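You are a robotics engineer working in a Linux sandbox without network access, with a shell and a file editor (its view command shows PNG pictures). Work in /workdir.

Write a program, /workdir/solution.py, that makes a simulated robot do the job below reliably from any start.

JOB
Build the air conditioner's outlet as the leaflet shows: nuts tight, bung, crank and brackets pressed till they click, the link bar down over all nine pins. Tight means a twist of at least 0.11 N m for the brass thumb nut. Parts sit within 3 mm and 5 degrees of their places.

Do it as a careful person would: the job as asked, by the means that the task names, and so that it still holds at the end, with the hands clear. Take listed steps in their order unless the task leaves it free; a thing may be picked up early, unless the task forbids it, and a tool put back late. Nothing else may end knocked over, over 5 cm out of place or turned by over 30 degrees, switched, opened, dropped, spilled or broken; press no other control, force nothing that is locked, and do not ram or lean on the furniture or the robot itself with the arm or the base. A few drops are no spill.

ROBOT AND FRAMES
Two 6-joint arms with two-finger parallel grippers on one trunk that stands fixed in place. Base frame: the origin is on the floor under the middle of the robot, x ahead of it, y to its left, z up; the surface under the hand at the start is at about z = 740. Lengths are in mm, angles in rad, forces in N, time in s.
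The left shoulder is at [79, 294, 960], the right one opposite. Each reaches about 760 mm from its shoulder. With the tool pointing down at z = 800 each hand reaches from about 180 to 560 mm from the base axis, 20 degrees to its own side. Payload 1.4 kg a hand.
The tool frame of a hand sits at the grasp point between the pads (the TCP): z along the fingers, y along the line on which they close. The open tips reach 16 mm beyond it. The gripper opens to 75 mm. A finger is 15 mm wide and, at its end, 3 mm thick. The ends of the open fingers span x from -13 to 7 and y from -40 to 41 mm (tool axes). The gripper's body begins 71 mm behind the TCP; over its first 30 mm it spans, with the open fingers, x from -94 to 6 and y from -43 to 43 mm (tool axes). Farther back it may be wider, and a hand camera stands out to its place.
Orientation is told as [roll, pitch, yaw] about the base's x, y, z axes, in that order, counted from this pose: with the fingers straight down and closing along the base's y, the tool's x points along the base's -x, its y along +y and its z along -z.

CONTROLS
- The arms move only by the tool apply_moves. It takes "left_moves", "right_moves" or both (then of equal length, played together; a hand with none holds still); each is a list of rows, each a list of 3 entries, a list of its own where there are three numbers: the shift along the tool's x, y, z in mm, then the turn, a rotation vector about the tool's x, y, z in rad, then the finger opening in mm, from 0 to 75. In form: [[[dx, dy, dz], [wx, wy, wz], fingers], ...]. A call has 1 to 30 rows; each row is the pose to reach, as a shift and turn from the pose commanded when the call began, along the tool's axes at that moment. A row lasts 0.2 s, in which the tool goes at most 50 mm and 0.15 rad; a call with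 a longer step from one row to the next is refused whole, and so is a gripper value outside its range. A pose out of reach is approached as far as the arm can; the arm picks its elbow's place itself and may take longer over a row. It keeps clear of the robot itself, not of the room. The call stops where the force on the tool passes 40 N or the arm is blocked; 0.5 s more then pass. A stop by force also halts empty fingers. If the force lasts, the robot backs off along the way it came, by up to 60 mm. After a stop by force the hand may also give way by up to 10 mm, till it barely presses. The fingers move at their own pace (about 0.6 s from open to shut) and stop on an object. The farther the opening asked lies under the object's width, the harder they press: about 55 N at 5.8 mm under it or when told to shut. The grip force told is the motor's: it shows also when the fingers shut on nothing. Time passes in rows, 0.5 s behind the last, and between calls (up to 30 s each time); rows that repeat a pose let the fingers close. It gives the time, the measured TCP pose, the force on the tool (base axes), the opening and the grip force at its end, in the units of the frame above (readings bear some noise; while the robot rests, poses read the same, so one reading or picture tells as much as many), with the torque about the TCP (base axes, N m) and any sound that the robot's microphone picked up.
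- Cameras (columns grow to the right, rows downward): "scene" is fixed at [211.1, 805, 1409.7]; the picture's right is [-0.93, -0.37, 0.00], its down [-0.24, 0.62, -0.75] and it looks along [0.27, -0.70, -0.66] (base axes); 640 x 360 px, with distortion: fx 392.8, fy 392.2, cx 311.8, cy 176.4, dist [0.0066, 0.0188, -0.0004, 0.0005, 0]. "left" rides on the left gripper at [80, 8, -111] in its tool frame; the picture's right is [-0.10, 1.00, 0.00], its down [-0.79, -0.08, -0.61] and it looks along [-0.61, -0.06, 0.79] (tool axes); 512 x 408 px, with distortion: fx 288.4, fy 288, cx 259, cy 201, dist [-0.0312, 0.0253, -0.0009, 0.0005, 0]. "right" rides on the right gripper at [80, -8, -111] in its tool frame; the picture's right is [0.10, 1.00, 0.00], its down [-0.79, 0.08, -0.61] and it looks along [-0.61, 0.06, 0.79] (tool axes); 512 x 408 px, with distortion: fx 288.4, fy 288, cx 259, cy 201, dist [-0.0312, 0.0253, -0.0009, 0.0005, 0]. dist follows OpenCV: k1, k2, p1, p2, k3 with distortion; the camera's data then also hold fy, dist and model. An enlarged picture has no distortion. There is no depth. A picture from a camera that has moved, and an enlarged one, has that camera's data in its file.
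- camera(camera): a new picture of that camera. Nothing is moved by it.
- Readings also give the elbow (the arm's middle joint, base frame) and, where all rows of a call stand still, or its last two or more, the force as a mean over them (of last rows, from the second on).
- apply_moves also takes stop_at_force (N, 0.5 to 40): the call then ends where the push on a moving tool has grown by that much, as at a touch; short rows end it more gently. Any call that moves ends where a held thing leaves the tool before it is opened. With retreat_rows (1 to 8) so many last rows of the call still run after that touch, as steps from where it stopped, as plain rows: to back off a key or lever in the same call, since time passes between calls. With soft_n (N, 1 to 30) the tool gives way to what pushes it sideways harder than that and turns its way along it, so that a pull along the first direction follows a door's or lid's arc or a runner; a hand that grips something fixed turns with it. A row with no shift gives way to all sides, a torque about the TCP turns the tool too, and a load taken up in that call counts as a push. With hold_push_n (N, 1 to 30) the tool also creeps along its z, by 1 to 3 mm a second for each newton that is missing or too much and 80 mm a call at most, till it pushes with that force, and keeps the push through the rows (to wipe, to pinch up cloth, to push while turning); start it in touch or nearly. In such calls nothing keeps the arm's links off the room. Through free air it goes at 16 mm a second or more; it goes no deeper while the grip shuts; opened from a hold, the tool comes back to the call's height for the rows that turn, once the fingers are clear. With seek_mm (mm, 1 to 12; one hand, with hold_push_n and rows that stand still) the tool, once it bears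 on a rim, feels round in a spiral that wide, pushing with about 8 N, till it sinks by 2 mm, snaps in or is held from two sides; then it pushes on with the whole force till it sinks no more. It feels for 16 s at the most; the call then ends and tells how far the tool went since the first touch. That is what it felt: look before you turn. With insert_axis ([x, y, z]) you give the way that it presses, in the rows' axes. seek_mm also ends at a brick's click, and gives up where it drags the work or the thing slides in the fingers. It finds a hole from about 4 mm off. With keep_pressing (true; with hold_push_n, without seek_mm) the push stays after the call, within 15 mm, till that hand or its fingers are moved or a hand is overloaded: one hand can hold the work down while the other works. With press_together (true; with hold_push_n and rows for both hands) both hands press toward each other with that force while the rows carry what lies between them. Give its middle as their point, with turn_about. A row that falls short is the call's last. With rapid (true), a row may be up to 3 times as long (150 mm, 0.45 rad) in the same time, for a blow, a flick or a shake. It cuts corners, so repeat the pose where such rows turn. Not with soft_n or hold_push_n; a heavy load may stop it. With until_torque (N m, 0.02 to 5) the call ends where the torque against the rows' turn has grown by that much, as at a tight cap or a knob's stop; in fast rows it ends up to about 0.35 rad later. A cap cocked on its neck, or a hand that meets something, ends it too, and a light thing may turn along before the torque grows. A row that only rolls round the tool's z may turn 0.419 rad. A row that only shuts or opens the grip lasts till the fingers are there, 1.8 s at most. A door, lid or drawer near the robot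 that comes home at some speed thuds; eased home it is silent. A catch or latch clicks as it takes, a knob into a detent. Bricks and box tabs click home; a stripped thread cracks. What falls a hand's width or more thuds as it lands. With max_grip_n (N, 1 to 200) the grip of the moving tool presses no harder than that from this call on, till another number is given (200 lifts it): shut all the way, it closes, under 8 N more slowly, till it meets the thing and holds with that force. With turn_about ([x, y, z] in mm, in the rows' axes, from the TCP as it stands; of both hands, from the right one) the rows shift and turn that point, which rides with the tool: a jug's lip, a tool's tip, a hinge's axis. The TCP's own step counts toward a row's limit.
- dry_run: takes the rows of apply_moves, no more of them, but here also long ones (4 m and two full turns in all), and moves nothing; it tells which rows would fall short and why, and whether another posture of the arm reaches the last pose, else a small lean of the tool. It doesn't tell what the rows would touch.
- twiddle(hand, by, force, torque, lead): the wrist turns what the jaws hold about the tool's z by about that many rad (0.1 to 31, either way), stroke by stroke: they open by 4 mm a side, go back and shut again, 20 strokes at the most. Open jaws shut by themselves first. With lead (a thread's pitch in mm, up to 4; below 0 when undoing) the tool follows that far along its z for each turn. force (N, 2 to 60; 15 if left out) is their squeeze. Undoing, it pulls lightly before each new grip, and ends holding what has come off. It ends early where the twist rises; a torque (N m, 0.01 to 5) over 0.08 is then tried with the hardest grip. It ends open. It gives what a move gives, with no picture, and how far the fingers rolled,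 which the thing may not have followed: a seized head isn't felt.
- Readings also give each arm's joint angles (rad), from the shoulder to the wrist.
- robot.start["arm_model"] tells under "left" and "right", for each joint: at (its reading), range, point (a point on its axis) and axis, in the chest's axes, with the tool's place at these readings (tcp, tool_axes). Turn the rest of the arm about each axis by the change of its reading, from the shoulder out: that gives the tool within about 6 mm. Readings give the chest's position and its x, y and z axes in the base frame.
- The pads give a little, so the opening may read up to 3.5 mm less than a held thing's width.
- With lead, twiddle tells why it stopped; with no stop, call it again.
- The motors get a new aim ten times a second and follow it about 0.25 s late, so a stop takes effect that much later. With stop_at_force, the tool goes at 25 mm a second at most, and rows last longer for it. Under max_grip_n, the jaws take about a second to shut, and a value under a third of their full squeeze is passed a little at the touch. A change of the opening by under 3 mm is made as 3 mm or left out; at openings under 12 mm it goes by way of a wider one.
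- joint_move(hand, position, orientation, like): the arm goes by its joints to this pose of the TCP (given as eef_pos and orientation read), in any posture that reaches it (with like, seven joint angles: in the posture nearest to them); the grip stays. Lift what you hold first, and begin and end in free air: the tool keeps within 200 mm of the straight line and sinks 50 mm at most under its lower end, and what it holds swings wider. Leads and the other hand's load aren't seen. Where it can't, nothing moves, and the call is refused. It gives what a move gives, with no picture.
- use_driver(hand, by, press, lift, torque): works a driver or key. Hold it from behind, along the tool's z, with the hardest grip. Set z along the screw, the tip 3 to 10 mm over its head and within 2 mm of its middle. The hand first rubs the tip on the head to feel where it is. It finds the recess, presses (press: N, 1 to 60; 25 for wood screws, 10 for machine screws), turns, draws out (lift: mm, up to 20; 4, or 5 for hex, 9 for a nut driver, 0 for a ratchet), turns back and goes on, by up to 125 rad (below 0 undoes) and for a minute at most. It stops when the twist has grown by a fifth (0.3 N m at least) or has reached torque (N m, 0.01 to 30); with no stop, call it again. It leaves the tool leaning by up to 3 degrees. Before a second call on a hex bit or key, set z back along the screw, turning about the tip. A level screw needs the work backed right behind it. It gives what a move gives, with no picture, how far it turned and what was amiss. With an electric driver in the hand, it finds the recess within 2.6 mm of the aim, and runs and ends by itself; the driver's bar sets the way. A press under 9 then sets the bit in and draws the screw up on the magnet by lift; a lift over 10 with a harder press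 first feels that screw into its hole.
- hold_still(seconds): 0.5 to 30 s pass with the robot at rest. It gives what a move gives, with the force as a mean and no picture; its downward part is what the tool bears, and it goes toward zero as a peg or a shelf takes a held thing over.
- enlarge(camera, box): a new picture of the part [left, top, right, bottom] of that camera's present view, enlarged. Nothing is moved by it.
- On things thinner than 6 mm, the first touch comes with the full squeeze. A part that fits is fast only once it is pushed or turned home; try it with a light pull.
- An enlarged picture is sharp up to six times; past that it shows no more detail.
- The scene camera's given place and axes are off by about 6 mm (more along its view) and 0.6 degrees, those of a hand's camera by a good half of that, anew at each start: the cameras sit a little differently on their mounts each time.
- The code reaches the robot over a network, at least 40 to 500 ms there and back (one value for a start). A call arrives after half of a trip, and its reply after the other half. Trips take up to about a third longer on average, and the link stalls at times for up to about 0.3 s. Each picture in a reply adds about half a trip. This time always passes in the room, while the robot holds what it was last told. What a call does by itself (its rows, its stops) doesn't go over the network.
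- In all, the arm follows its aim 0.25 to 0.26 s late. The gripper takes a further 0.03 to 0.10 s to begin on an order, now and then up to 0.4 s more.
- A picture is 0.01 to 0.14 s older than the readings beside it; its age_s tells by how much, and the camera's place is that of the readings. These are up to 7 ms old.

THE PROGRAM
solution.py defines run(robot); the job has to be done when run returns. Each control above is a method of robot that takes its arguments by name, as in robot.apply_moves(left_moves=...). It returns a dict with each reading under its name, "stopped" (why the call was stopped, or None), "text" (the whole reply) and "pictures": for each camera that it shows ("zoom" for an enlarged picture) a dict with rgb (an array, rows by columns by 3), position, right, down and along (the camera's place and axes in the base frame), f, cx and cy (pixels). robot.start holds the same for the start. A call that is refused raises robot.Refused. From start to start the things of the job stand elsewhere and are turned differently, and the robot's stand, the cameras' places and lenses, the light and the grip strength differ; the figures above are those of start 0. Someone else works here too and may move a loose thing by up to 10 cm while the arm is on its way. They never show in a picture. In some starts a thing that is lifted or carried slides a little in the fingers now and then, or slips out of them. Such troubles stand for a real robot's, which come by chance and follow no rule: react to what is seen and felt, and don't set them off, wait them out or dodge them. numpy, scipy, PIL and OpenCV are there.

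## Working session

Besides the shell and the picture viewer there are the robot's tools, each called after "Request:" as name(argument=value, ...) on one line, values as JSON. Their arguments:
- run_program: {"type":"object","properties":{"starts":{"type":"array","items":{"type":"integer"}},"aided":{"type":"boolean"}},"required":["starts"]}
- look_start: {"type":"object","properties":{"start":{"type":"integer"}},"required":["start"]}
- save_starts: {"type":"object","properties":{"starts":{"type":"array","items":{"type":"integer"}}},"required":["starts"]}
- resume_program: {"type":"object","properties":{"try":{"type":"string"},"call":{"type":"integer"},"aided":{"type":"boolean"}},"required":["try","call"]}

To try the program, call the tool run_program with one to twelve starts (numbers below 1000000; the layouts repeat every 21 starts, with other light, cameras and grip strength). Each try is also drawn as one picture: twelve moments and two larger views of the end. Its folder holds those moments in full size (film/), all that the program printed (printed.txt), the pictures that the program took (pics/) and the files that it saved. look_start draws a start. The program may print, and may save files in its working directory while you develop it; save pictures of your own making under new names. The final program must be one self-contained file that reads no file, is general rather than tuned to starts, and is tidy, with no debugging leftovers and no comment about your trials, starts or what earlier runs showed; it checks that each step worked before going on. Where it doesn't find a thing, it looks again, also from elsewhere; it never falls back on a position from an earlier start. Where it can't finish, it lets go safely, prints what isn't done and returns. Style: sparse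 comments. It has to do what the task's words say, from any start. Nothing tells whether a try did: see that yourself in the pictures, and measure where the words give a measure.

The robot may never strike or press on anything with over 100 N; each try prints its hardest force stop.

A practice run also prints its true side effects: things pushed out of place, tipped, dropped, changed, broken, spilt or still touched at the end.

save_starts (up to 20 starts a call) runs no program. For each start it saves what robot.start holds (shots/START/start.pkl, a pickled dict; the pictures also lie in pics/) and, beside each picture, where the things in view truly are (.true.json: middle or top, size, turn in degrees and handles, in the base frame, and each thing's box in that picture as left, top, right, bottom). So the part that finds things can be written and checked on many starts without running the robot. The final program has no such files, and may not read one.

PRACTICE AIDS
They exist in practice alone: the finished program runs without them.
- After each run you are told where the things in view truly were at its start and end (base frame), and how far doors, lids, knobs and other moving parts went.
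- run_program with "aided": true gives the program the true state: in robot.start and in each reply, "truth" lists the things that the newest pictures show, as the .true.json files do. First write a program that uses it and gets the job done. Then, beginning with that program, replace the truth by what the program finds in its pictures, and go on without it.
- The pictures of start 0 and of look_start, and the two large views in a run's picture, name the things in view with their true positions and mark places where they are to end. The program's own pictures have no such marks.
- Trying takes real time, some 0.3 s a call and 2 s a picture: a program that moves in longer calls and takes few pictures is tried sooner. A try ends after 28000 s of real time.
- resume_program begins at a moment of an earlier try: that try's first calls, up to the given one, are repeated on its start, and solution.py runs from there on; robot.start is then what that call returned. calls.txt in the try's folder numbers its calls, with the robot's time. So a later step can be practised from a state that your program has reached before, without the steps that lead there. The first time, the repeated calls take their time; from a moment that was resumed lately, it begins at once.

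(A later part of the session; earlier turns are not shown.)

```bash
cd /workdir && cat src/job.py
```

```text
# ---------------------------------------------------------------- the job

PARKED = ((220, 500, 990), 30)
FINGER_VIEWS = (((420, 100, 900), -10, 10), ((400, 200, 900), -30, 10), ((440, 40, 900), -20, 20))
SURVEY = (((400, 150, 980), -10, 10), ((480, 40, 1000), -50, 20, 20), ((450, 250, 1000), -60, 10, 10),
          ((400, 170, 990), -80, -10, 10), ((310, 240, 990), -40), ((215, 200, 980), -90),
          ((420, 440, 1010), -80, -20, 10), ((460, 390, 990), 110, -10, -10), ((370, 320, 980), 120, 0, -10),
          ((215, 330, 980), 90))
SNAP_TRAVEL = {BUNG: 4.5, CRANK: 3.0, BRACKET: 3.0}
# Where a hole is sought, along and across the camera's line of sight, which the pictures tell least about.
NUDGES = ((0, 0), (0, 0), (-2.2, 0), (1.8, 0), (-4.4, 0), (0, 1.3), (0, -1.3), (3.8, 0), (-1, 0))
# Sideways shift and rise, counted from the rim, of a part that feels for its hole.
SPIRAL = ([((0.5 + i / 18) * circle(1, 6)[i % 6], 0.5 - i / 8) for i in range(24)] +
          [(np.zeros(2), z) for z in (-3, -3.7, -4.4, -5, -5.1, -5)])
AXES = np.vstack([np.eye(3), -np.eye(3)])


class Trouble(Exception):
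    """Something didn't go as it was meant to."""


def mirrored(hand, p, yaw, pitch=0, roll=0):
    s = SIDE[hand]
    return aimed((p[0], p[1] * s, p[2]), yaw * s, pitch, roll * s)


def surroundings(kind, T, margin):
    box = np.stack(np.meshgrid(*zip(kind.low - margin, kind.high + margin)), -1).reshape(-1, 3)
    return apply(T, box)


def misfit(kind, T, goal):
    """How far the part's foot lies beside its goal and over it, each at worst."""
    foot = level(oblong(kind.low[0], kind.high[0], kind.low[1], kind.high[1]) * (1 if kind in (BAR, LOUVRE) else 0.5), 0)
    d = apply(T, foot) - apply(goal, foot)
    return np.hypot(d[:, 0], d[:, 1]).max(), d[:, 2].max()


def in_place(kind, T, seat):
    d = inv(seat) @ T
    yaw = wrap(heading(d) / DEG, kind.turn) if kind.turn else 0
    beside, over = misfit(kind, d, rot_z(heading(d) - yaw * DEG))
    return beside < 2.7 and over < 2.5 + LEFT_AT[NUT] * (kind is NUT) and abs(yaw) < 4 and tilt(d) < 4.5 * DEG


class Job:
    def __init__(self, robot):
        self.belief = Belief(robot.start)
        self.scene = Scene(self.belief)
        self.planner, self.refused = Planner(self.scene), robot.Refused
        self.arms = {hand: Arm(robot, hand, self.belief) for hand in SIDE}
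        self.lost, self.searches = collections.defaultdict(list), -1
        self.busy = sorted(SIDE, key=lambda hand: abs(self.arms[hand].read[1, 3]))

    # ------------------------------------------------------------ getting about

    def use(self, hand):
        """That arm, with the other one out of its way."""
        for other in [h for h in self.busy if h != hand]:
            self.travel(self.arms[other], mirrored(other, *PARKED), 75)
            self.busy.remove(other)
        self.busy = [hand] * (hand is not None)
        return self.arms.get(hand)

    def travel(self, arm, T, opening=None):
        for _ in range(3):
            way = self.planner.way(arm, T, opening or 0)
            if arm.swing(way[:-1]) and arm.swing(way[-1:], 4, opening):
                return arm.trim()
            if arm.held:
                self.check_load(arm)
        raise Trouble('the arm was stopped on its way')

    def go(self, arm, T, step, stir=0, **how):
        if not arm.line(T, step, stir, **how):
            if arm.held:
                self.check_load(arm)
            raise Trouble('the arm was stopped')

    def hover(self, arm, T, step=6, **how):
        self.go(arm, T, step, 6, **how)
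        if arm.force[2] < 4:
            arm.trim()

    def hit(self, arm, T):
        """Brings the tool to T, and rather a little too low than too high."""
        lower = 0.0
        for _ in range(4):
            miss = (arm.pose() - T)[:3, 3]
            if np.hypot(*miss[:2]) < 0.9 and -1.5 < miss[2] < 0.4 + lower / 2:
                return
            lower = np.clip(lower + 0.6 * miss[2], 0, 1.5)
            self.go(arm, raised(T, -lower), 2, 5)

    # ------------------------------------------------------------ looking

    def calibrate(self, arm):
        for view in FINGER_VIEWS:
            self.travel(arm, mirrored(arm.hand, *view), 75)
            views = [arm.look()] + [arm.look(apply(arm.pose(), [(0, y, 4)]), 4) for y in (-38, 38)]
            if self.belief.match_fingers(arm.hand, views):
                return
        raise Trouble('the fingers do not show in their camera')

    def survey(self, first=False):
        views = []
        for hand in sorted(SIDE, key=lambda h: h not in self.busy):
            arm = self.use(hand)
            if first:
                self.calibrate(arm)
            for view in SURVEY:
                self.travel(arm, mirrored(hand, *view), 75)
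                views.append(arm.look())
        self.scene.study(views)
        if self.scene.base is None:
            raise Trouble('the base was not found')

    def approach(self, hand, p, which=0, wide=False):
        """Brings a camera, if it can be that hand's, close to p; which tells from which side."""
        options = []
        for hand in sorted(SIDE, key=lambda h: h != hand):
            if len(options) <= which:
                options += [(hand, T) for T in self.planner.vantages(hand, p, wide)]
        if not options:
            raise Trouble('no camera gets near enough')
        hand, T = options[which % len(options)]
        arm = self.use(hand)
        self.travel(arm, T, 75)
        return arm

    def spot(self, view, board, slip=None):
        """Whether the board shows in the picture; where the louvre hides the base, the link bar stands in for it."""
        good = False
        if view.load and view.load.kind is LOUVRE and board.kind is BASE:
            for bar in [t for t in self.scene.all(BAR) if t.seat is not None]:
                self.belief.put(bar, board.T @ bar.seat, (0.7, 0.5, 0.5, 1, 0.2, 0.15), board.T, board)
                good = self.scene.see(view, bar, 0.7).good
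                self.belief.forget(bar)
        return self.scene.see(view, board, 0.6, None if good else slip).good or good

    def sight(self, arm, board):
        """Makes sure of where the base or a block lies; says whether it is about where it was."""
        self.belief.loosen(board, (1.5, 1.5, 0, 0, 0, 0.5))
        if self.spot(arm.look(), board, (8, 8, 0, 0, 0, 3)):
            return True
        for view in SURVEY[:4]:
            self.travel(arm, mirrored(arm.hand, *view))
            view = arm.look()
            if self.scene.find_large(board.kind, [view], 0.6) and self.scene.see(view, board, 0.65).good:
                break
        return False

    def inspect(self, thing, hand):
        """Makes sure where and how a loose part lies; what isn't plain must be borne out from another side."""
        kind, guessed = thing.kind, False
        for which in range(4 if kind in SMALL else 2):
            arm = self.approach(hand, thing.middle(), which)
            view = arm.look()
            self.scene.review(view)
            if thing not in self.scene.things:
                break
            if kind in SMALL:
                view = arm.look(thing.middle() + (kind.radius + 18) * AXES, 4)
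            if thing.lodged or kind not in SMALL:
                self.belief.loosen(thing, (2, 2, 0.2, 0.3, 0.3, 4) if kind in SMALL else (4, 4, 1, 0.5, 0.3, 1))
            if (thing.lodged or kind not in SMALL or guessed) and self.scene.see(view, thing, 0.62 if guessed else 0.7).good:
                return
            guessed = kind in SMALL and self.scene.examine(view, thing)
            if guessed and (thing.worth > 1.25 or which == 3):
                return
        self.scene.mistaken.append((kind, thing.middle()))
        self.scene.forget(thing)
        raise Trouble('the %s is not where it seemed to be' % kind.name)

    def search(self, kind):
        """Looks for a missing part, first around where one was lost."""
        for p in self.lost[kind][::-1][:2] * 2:
            if self.scene.missing(kind):
                self.searches += 1
                view = self.approach(nearest_hand(p), p, self.searches % 4, True).look()
                self.scene.review(view)
                if kind in SMALL:
                    self.scene.find_small([view], True)
                else:
                    any(self.scene.find_large(kind, [view], 0.7, fallen) for fallen in (None, 6, 28, 62))
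        if not self.scene.loose(kind):
            self.survey()

    def check_load(self, arm, view=None, touched=True):
        """Sees how the part sits in the fingers now; it turns far only where it has touched something."""
        thing = arm.held
        if arm.dropped or arm.width < arm.grip_width / 2:
            self.belief.reframe(thing, arm.hand, arm.q, arm.pose(), False)
            self.scene.forget(thing)
            arm.held = None
            arm.line(raised(arm.pose(), 30), 8, 2)
            raise Trouble('the %s has slipped out of the fingers' % thing.kind.name)
        view = view or arm.look(surroundings(thing.kind, arm.pose() @ thing.T, 8))
        self.belief.loosen(thing, (0.15, 0.05, 0.15, 0.1, 0.4, 0.1), np.zeros(3))
        return self.scene.see(view, thing, 0.5, (3, 0.3, 3, 1, 8 if touched else 3, 1))

    def read_seat(self, arm, thing, guess):
        """Where the part sits on the base as this camera sees it, or None if it doesn't show there."""
        base, kind = self.scene.base, thing.kind
        view = arm.look(surroundings(kind, base.T @ guess, 16), 4)
        self.scene.see(view, base, 0.6)
        spread = (1.5, 1.5, 3, 1.5, 1.5, 4 if kind.turn else 0.1) if kind in SMALL else (1.5, 1.5, 3, 2, 0.8, 0.4)
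        self.belief.put(thing, base.T @ guess, spread, base.T, base)
        found = self.scene.see(view, thing, 0.6, (0, 0, 0, 0, 0, 20) if kind in (VANE, CRANK) else None)
        return inv(base.T) @ thing.T if found.good else None

    def measure(self, hand, thing, guess, seat):
        """The part's pose on the base; a doubtful one is looked at again from elsewhere."""
        sits = None
        for which in range(-1, 3):
            p = apply(self.scene.base.T @ guess, thing.kind.middle)
            if which >= 0 or hand in self.busy and self.arms[hand].sees(p):
                arm = self.arms[hand] if which < 0 else self.approach(hand, p, which)
                seen = self.read_seat(arm, thing, guess) if self.sight(arm, self.scene.base) else None
                if seen is not None and (sits is not None or in_place(thing.kind, seen, seat)):
                    return seen
                sits = sits if seen is None else seen
        return sits

    # ------------------------------------------------------------ picking and placing

    def pick(self, arm, thing, leg):
        kind, grip = thing.kind, thing.T @ leg.G
        opening = self.planner.opening(thing, grip, leg.first_clear)
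        clear = apply(thing.T, kind.shape.corners)[:, 2].max() - apply(grip, CLOUD)[:, 2].min() + 5
        self.travel(arm, raised(grip, clear + 25), min(leg.width + 40, 75))
        for rise in (clear, 0):
            found = self.scene.see(arm.look(surroundings(kind, thing.T, 15), 4), thing, 0.45)
            if found.shown and not found.good:
                raise Trouble('the %s does not lie as it did' % kind.name)
            if rise:
                self.hover(arm, raised(thing.T @ leg.G, rise), 12, opening=opening)
        self.go(arm, thing.T @ leg.G, 5, 6)
        self.scene.see(arm.look(surroundings(kind, thing.T, 8)), thing)
        self.hit(arm, thing.T @ leg.G)
        self.belief.reframe(thing, arm.hand, arm.q, arm.pose(), True)
        arm.held, arm.dropped, thing.lodged = thing, False, False
        arm.fingers(0, max_grip_n=200)
        arm.grip_width = arm.width
        centre = apply(thing.T, leg.centre)
        thing.T = shift(y=-centre[1]) @ thing.T
        self.belief.loosen(thing, (0.4, 0.2, 0.4, 1, 2, 1.5), centre)
        if not -3.6 < arm.width - leg.width < 1.5 or arm.width < 0.7:
            self.release(arm, max(leg.first_clear, arm.width))
            raise Trouble('the fingers did not close on the %s' % kind.name)
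        start = arm.pose()
        self.go(arm, raised(start, 14), 3.5)
        self.go(arm, raised(start, 40), 13, 2)
        found = self.check_load(arm)
        if found.amount > 25 and found.score < 0.25:
            self.go(arm, raised(start, 14), 13)
            arm.line(start, 3.5, 2)
            self.release(arm, leg.first_clear)
            raise Trouble('the %s has turned in the fingers' % kind.name)

    def release(self, arm, clear):
        thing, T = arm.held, arm.pose()
        self.belief.reframe(thing, arm.hand, arm.q, T, False)
        self.belief.loosen(thing, (1, 1, 2, 2, 2, 2 * bool(thing.kind.turn)))
        arm.held = None
        arm.fingers(self.planner.opening(thing, T, clear), 2)
        arm.line(raised(T, 35), 7, 2)

    def watch(self, arm, anchor, goal, touched=False):
        """One picture of the held part together with where it is to go."""
        thing = arm.held
        view = arm.look(np.vstack([surroundings(thing.kind, T, 14) for T in (arm.pose() @ thing.T, goal)]), 3.5)
        if anchor:
            self.spot(view, anchor)
        self.check_load(arm, view, touched)

    def place(self, arm, site, onto):
        """Lowers the held part onto the site, or into it."""
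        thing, kind, entry = arm.held, arm.held.kind, site.entry
        seated = site.anchor is self.scene.base
        clicks = seated and kind in CLICKING
        last = SNAP_TRAVEL[kind] if clicks else LEFT_AT[kind] - 0.7 if seated else 0.3
        nudge = np.zeros(2)

        def goal(rise=0.0, aside=0.0):
            return shift(*nudge + aside) @ self.planner.world(site) @ shift(z=rise) @ onto

        def aim(*how):
            return goal(*how) @ inv(thing.T)

        def offset():
            return misfit(kind, arm.pose() @ thing.T, goal())

        def depth():
            with self.belief.trial():
                self.belief.loosen(site.anchor, (2, 2, 3, 1, 1, 1), goal()[:3, 3])
                self.watch(arm, site.anchor, goal(), True)
                beside, over = offset()
            return entry - over, beside

        def arrive():
            for _ in range(2):
                if not self.planner.possible(arm, aim(last)):
                    raise Trouble('the %s does not get to its place as it is held' % kind.name)
                self.travel(arm, raised(aim(), entry + 25))
                if not site.anchor or self.sight(arm, site.anchor):
                    return
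            raise Trouble('the %s does not lie as it did' % site.anchor.kind.name)

        arrive()
        self.watch(arm, site.anchor, goal())
        if not entry:
            self.hover(arm, raised(aim(), 8), 8)
            self.watch(arm, site.anchor, goal())
            return arm.line(raised(aim(), -0.7), 1.5, 3)
        misses = presses = 0
        while misses < len(NUDGES) and presses < 3 and self.planner.possible(arm, aim(last)):
            ray = unit((goal() - aim() @ self.belief.mount(arm.hand))[:2, 3])
            nudge = NUDGES[misses] @ vec(ray, (-ray[1], ray[0]))
            for _ in range(3):
                command = arm.aim(aim(entry + 3))
                self.hover(arm, aim(entry + 3))
                self.watch(arm, site.anchor, goal(), misses + presses > 0)
                if gap(command, arm.aim(aim(entry + 3)))[0] < 1.5 and offset()[0] < 2:
                    break
            if misses + presses:
                arm.play([arm.aim(aim(entry + rise, aside)) for aside, rise in SPIRAL])
            dip = 5 if kind in SMALL else 8
            arm.line(aim(entry - dip), 1.5, 3)
            sunk, beside = depth()
            inside = sunk > 3 or clicks and kind is BUNG and sunk > 0.3 and beside < 2.5
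            if not inside and sunk > 1.2:
                arm.line(aim(entry - dip - 2.5), 1.5, 3)
                inside = depth()[0] > max(3.5, sunk + 1.2)
            if inside:
                arm.line(aim(last), 2, 3)
                thing.fast = clicks and arm.press((arm.pose() @ thing.T)[:3, 3], 35, SNAP_TRAVEL[kind] + 1)
                if thing.fast or not clicks:
                    return
            misses, presses = misses + (not inside), presses + bool(inside)
            self.go(arm, aim(entry + 6), 3)
            self.hover(arm, arm.spun(aim(entry + 12), 0.006), 3)
            if not self.sight(arm, site.anchor):
                arrive()
        raise Trouble('the %s does not go in' % kind.name)

    def leave(self, arm, leg):
        thing, site = arm.held, leg.site
        self.place(arm, site, leg.onto)
        self.release(arm, leg.last_clear)
        thing.lodged = site.entry > 0
        if thing.lodged:
            T = self.planner.world(site)
            self.belief.put(thing, T @ leg.onto, (0.5, 0.5, 0.4, 0.4, 0.4, 2), T, site.anchor)

    def put_down(self, arm, leg, home, spare_seats):
        """Leaves the held part in a safe place, or else on what lies under it."""
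        for refuge in self.planner.refuges(arm, leg, home, spare_seats):
            with contextlib.suppress(Trouble):
                return self.leave(arm, refuge)
            if not arm.held:
                return
        relief, T = self.planner.relief(), arm.pose()
        height = min(relief.over(apply(T @ arm.held.T, arm.held.kind.shape.points), 0), relief.room(T[None], arm.width)[0])
        arm.line(raised(T, -max(height, 0)), 4, 3)
        self.release(arm, leg.first_clear)

    def carry(self, thing, leg, spare_seats):
        """One pick and place."""
        arm, home = self.use(leg.hand), self.planner.home(thing)
        try:
            self.pick(arm, thing, leg)
            arm.clicked = False
            self.leave(arm, leg)
        except Trouble:
            self.planner.shun(leg)
            if arm.held:
                self.put_down(arm, leg, home, spare_seats)
            raise

    def drag(self, thing, moves):
        """Presses the shut fingertips on the thing and draws it over the table, if there is a way to."""
        plan = self.planner.pull(thing, moves)
        if plan is None:
            return False
        hand, T, move = plan
        arm, touch = self.use(hand), inv(thing.T) @ T
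        arm.fingers(0)
        self.travel(arm, raised(T, 25))
        self.scene.see(arm.look(surroundings(thing.kind, thing.T, 15), 4), thing)
        self.hover(arm, raised(thing.T @ touch, 3))
        T = raised(thing.T @ touch, -6)
        if arm.line(T, 2, 3):
            arm.line(pose(move) @ T, 3, 4)
        arm.line(raised(arm.pose(), 30), 5, 2)
        self.belief.put(thing, pose(move) @ thing.T, (8, 8, 0.2, 0.05, 0.05, 4))
        thing.lodged = False
        return True

    def slide(self, far):
        """Takes hold of the base and slides it that much nearer, if there is a way to."""
        base, plan = self.scene.base, self.planner.haul(far)
        if plan is None:
            return False
        hand, G, width = plan
        arm, opening = self.use(hand), self.planner.opening(base, base.T @ G, width)
        arm.fingers(opening)
        self.travel(arm, raised(base.T @ G, 45))
        for rise in (18, 0):
            if not self.sight(arm, base):
                raise Trouble('the base does not lie as it did')
            self.hover(arm, raised(base.T @ G, rise))
        self.hit(arm, base.T @ G)
        arm.fingers(0, max_grip_n=200)
        goal = T = shift(-far) @ base.T @ G
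        for _ in range(3 * (abs(arm.width - width) < 4)):
            if not arm.line(T, 3, 4) or gap(goal, arm.pose())[0] < 2.5:
                break
            T = shift(*np.clip(goal - arm.pose(), -8, 8)[:2, 3]) @ T
        if abs(arm.width - width) < 4:
            self.belief.put(base, shift(*(arm.pose() - base.T @ G)[:2, 3]) @ base.T, (5, 5, 0.2, 0.05, 0.05, 3))
        arm.line(arm.pose(), 3, 3)
        arm.fingers(opening, 2)
        arm.line(raised(arm.pose(), 45), 6, 2)
        self.sight(arm, base)
        for other in self.scene.all(RACK) + self.scene.loose(BAR) + self.scene.loose(LOUVRE):
            self.scene.forget(other)
        self.survey()
        return True

    def make_room(self):
        """The base is best moved while it is still bare."""
        for _ in range(4):
            try:
                far = self.planner.last_shortfall()
                if not far or not self.slide(far + 8):
                    return
            except Trouble as trouble:
                print('again:', trouble)

    def bring_near(self, thing, goal):
        """Where no grip serves, draws the base nearer, or else the part."""
        far = self.planner.shortfall(thing, goal)
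        return self.slide(far + 8) if far else self.drag(thing, self.planner.shifts(thing))

    # ------------------------------------------------------------ nuts

    def tighten(self, nut, seat):
        base = self.scene.base
        plan = self.planner.stroke(nut, apply(base.T @ seat, (0, 0, 9.8)))
        if plan is None:
            raise Trouble('there is no room to turn the nut')
        hand, pitch, pad, first, last = plan
        arm, height = self.use(hand), (nut.seat - seat)[2, 3]

        def stud():
            return apply(base.T @ seat, (0, 0, 0))[:2]

        def grip(yaw, at, lower=0.0):
            return aimed((*at, TABLE + seat[2, 3] + height + 9.8 - lower), yaw, pitch) @ pose(-pad)

        def sweep(a, b, step):
            return np.linspace(a, b, math.ceil(abs(a - b) / step) + 1)[1:]

        def sight():
            nonlocal height
            if not self.sight(arm, base):
                raise Trouble('the base does not lie as it did')
            sits = self.read_seat(arm, nut, raised(seat, height))
            self.belief.forget(nut)
            if sits is not None:
                height = (sits - seat)[2, 3]
            nut.seat = raised(seat, height)

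        def wrench(yaws, at):
            """Turns on with the hardest grip, leaning on the nut; says whether the twist has risen far enough."""
            def leaning(yaw, push):
                q = joints(hand, arm.aim(grip(yaw, at)))
                return forward(hand, q + push * arm.leverage(q, vec(*at, TABLE + seat[2, 3])) * self.belief.flex(hand))

            before = heading(base.T)
            arm.fingers(0, max_grip_n=200)
            arm.play([leaning(yaws[0], push) for push in (3, 6, 9, 11, 12, 13, 14)])
            stopped = not arm.play([leaning(yaw, 14) for yaw in yaws], until_torque=0.18)
            twist = arm.reply[hand + '_ft_torque'][2]
            arm.fingers(NUT_OPENING, 2)
            arm.line(raised(arm.pose(), 30), 8, 2)
            self.sight(arm, base)
            return stopped or twist > 0.24 or abs(wrap(heading(base.T) - before)) > 2.5 * DEG

        self.travel(arm, raised(grip(first, stud()), 25), NUT_OPENING)
        sight()
        at, drift, span = None, np.zeros(2), 8
        for _ in range(int(3600 / (first - last)) + 6):
            self.hover(arm, grip(first, stud()), 5)
            sight()
            self.hit(arm, grip(first, stud()))
            arm.fingers(0, max_grip_n=20)
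            # A stroke that dragged the base is steered the other way next time.
            drift = drift if at is None else np.clip(drift + 0.6 * (stud() - at), -3, 3)
            at = stud()
            free = arm.play([arm.aim(grip(yaw, at - drift * (first - yaw) / (first - last), (first - yaw) / 360))
                             for yaw in sweep(first, last, 7)], until_torque=0.09)
            now = first - wrap(first - heading(arm.pose() @ DOWN) / DEG - 90, 360) - 90
            height -= (first - now) / 360
            if not free and height < 1.8 and now - span > last:
                nut.fast = wrench(sweep(now + 1.5, now - span, 1.5), at)
                if nut.fast:
                    return
                at, span = None, min(span + 4, (first - last) / 2)
                self.travel(arm, raised(grip(first, stud()), 25))
            else:
                arm.fingers(NUT_OPENING)
                arm.play([arm.aim(grip(yaw, stud())) for yaw in sweep(now, first, 7.5)])
        raise Trouble('the nut does not come tight')

    # ------------------------------------------------------------ steps

    def occupant(self, task):
        return next((t for t in self.scene.all(task.kind) if t.seat is not None and gap(t.seat, task.seat)[0] < 12), None)

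    def done(self, task):
        thing = self.occupant(task)
        return thing is not None and (thing.fast or task.kind not in CLICKING + (NUT,))

    def target(self, task):
        """The task's seat; the crank's follows the motor, which has some play on its studs."""
        motor = self.occupant(TASKS[1])
        if task.kind is CRANK and motor:
            self.settle(nearest_hand(motor.middle()), motor, motor.seat, motor.seat)
            return shift(*motor.seat[:2, 3], task.seat[2, 3])
        return task.seat

    def settle(self, hand, thing, guess, seat):
        """Measures a part on the base, and counts it as fitted or as loose."""
        thing.seat = guess
        sits = self.measure(hand, thing, guess, seat)
        held_fast = thing.fast or thing.kind is MOTOR and any(nut.fast for nut in self.scene.all(NUT))
        if not held_fast and (sits is None or not in_place(thing.kind, sits, seat)):
            thing.seat, thing.lodged = None, sits is not None
            self.belief.put(thing, self.scene.base.T @ (guess if sits is None else sits), (1, 1, 1, 1, 1, 2), on=self.scene.base)
            raise Trouble('the %s does not sit in its place' % thing.kind.name)
        thing.seat = guess if sits is None else sits
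        self.belief.forget(thing)

    def choose(self, kind, goal):
        """The loose part to take next, and a hand to look at it: one that lies on the base or will be hidden behind it goes first."""
        options = []
        for thing in self.scene.loose(kind):
            leg = self.planner.leg(thing, goal, detours=False)
            far = gap(thing.T, self.planner.world(goal))[0]
            in_way = any(t.kind is BASE and inside > -10 for t, inside in self.scene.beneath(thing.middle()))
            p, base = thing.middle(), self.scene.base.T
            behind = p[0] > base[0, 3] and abs(apply(inv(base), p)[0]) < BASE.high[0]
            hand = leg.hand if leg else nearest_hand(p)
            options.append(((leg.cost if leg else 50) + far / 500 - 200 * in_way - 100 * behind, thing, hand))
        return min(options, key=lambda o: o[0])[1:]

    def fit(self, task):
        kind, thing, troubles = task.kind, None, 0
        goal = Site(self.target(task), self.scene.base, task.entry, 0)
        spare = [t.seat for t in TASKS if t.kind is kind and t is not task and not self.occupant(t)]
        self.planner.shunned.clear()
        for _ in range(24):
            try:
                if kind is NUT and self.occupant(task):
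                    self.tighten(self.occupant(task), task.seat)
                if self.done(task) or troubles > 8:
                    break
                if thing not in self.scene.things:
                    self.search(kind)
                    if not self.scene.loose(kind):
                        raise Trouble('no %s is to be seen' % kind.name)
                    thing, hand = self.choose(kind, goal)
                self.inspect(thing, hand)
                leg = self.planner.leg(thing, goal, spare)
                if leg is None and self.bring_near(thing, goal):
                    continue
                leg = leg or self.planner.leg(thing, goal, spare, give=6.0)
                if leg is None:
                    raise Trouble('no grip reaches the %s and its place' % kind.name)
                hand = leg.hand
                self.carry(thing, leg, spare)
                if leg.site is goal:
                    self.settle(hand, thing, raised(goal.T @ leg.onto, LEFT_AT[NUT] * (kind is NUT)), task.seat)
            except Trouble as trouble:
                print('again:', trouble)
                troubles += 1
                if thing and thing not in self.scene.things:
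                    self.lost[kind].append(vec(*thing.middle()[:2], TABLE))
                    thing = None
        if not self.done(task):
            raise Trouble('the %s could not be fitted' % kind.name)

    def recheck(self, kind):
        """Parts that only stand in their holes may have been turned or lifted since; says whether all still sit."""
        tasks = [t for t in TASKS if t.kind is kind]
        for task in tasks:
            thing = self.occupant(task)
            try:
                self.settle(self.busy[0], thing, thing.seat, task.seat)
            except Trouble as trouble:
                print('again:', trouble)
        return all(map(self.done, tasks))

    def assemble(self):
        """Takes the steps that are open; says whether the earlier ones have held."""
        for task in [t for t in TASKS if not self.done(t)]:
            if task.kind is BAR and not self.recheck(VANE):
                return False
            self.fit(task)
        return self.recheck(BAR)

    def run(self):
        try:
            self.use(None)
            self.survey(True)
            self.make_room()
            any(self.assemble() for _ in range(6))
        except (Trouble, self.refused) as trouble:
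            print('stopped:', trouble)
        for task in TASKS:
            if not self.done(task):
                print('not done:', task.kind.name)
        self.use(None)


def run(robot):
    Job(robot).run()
```

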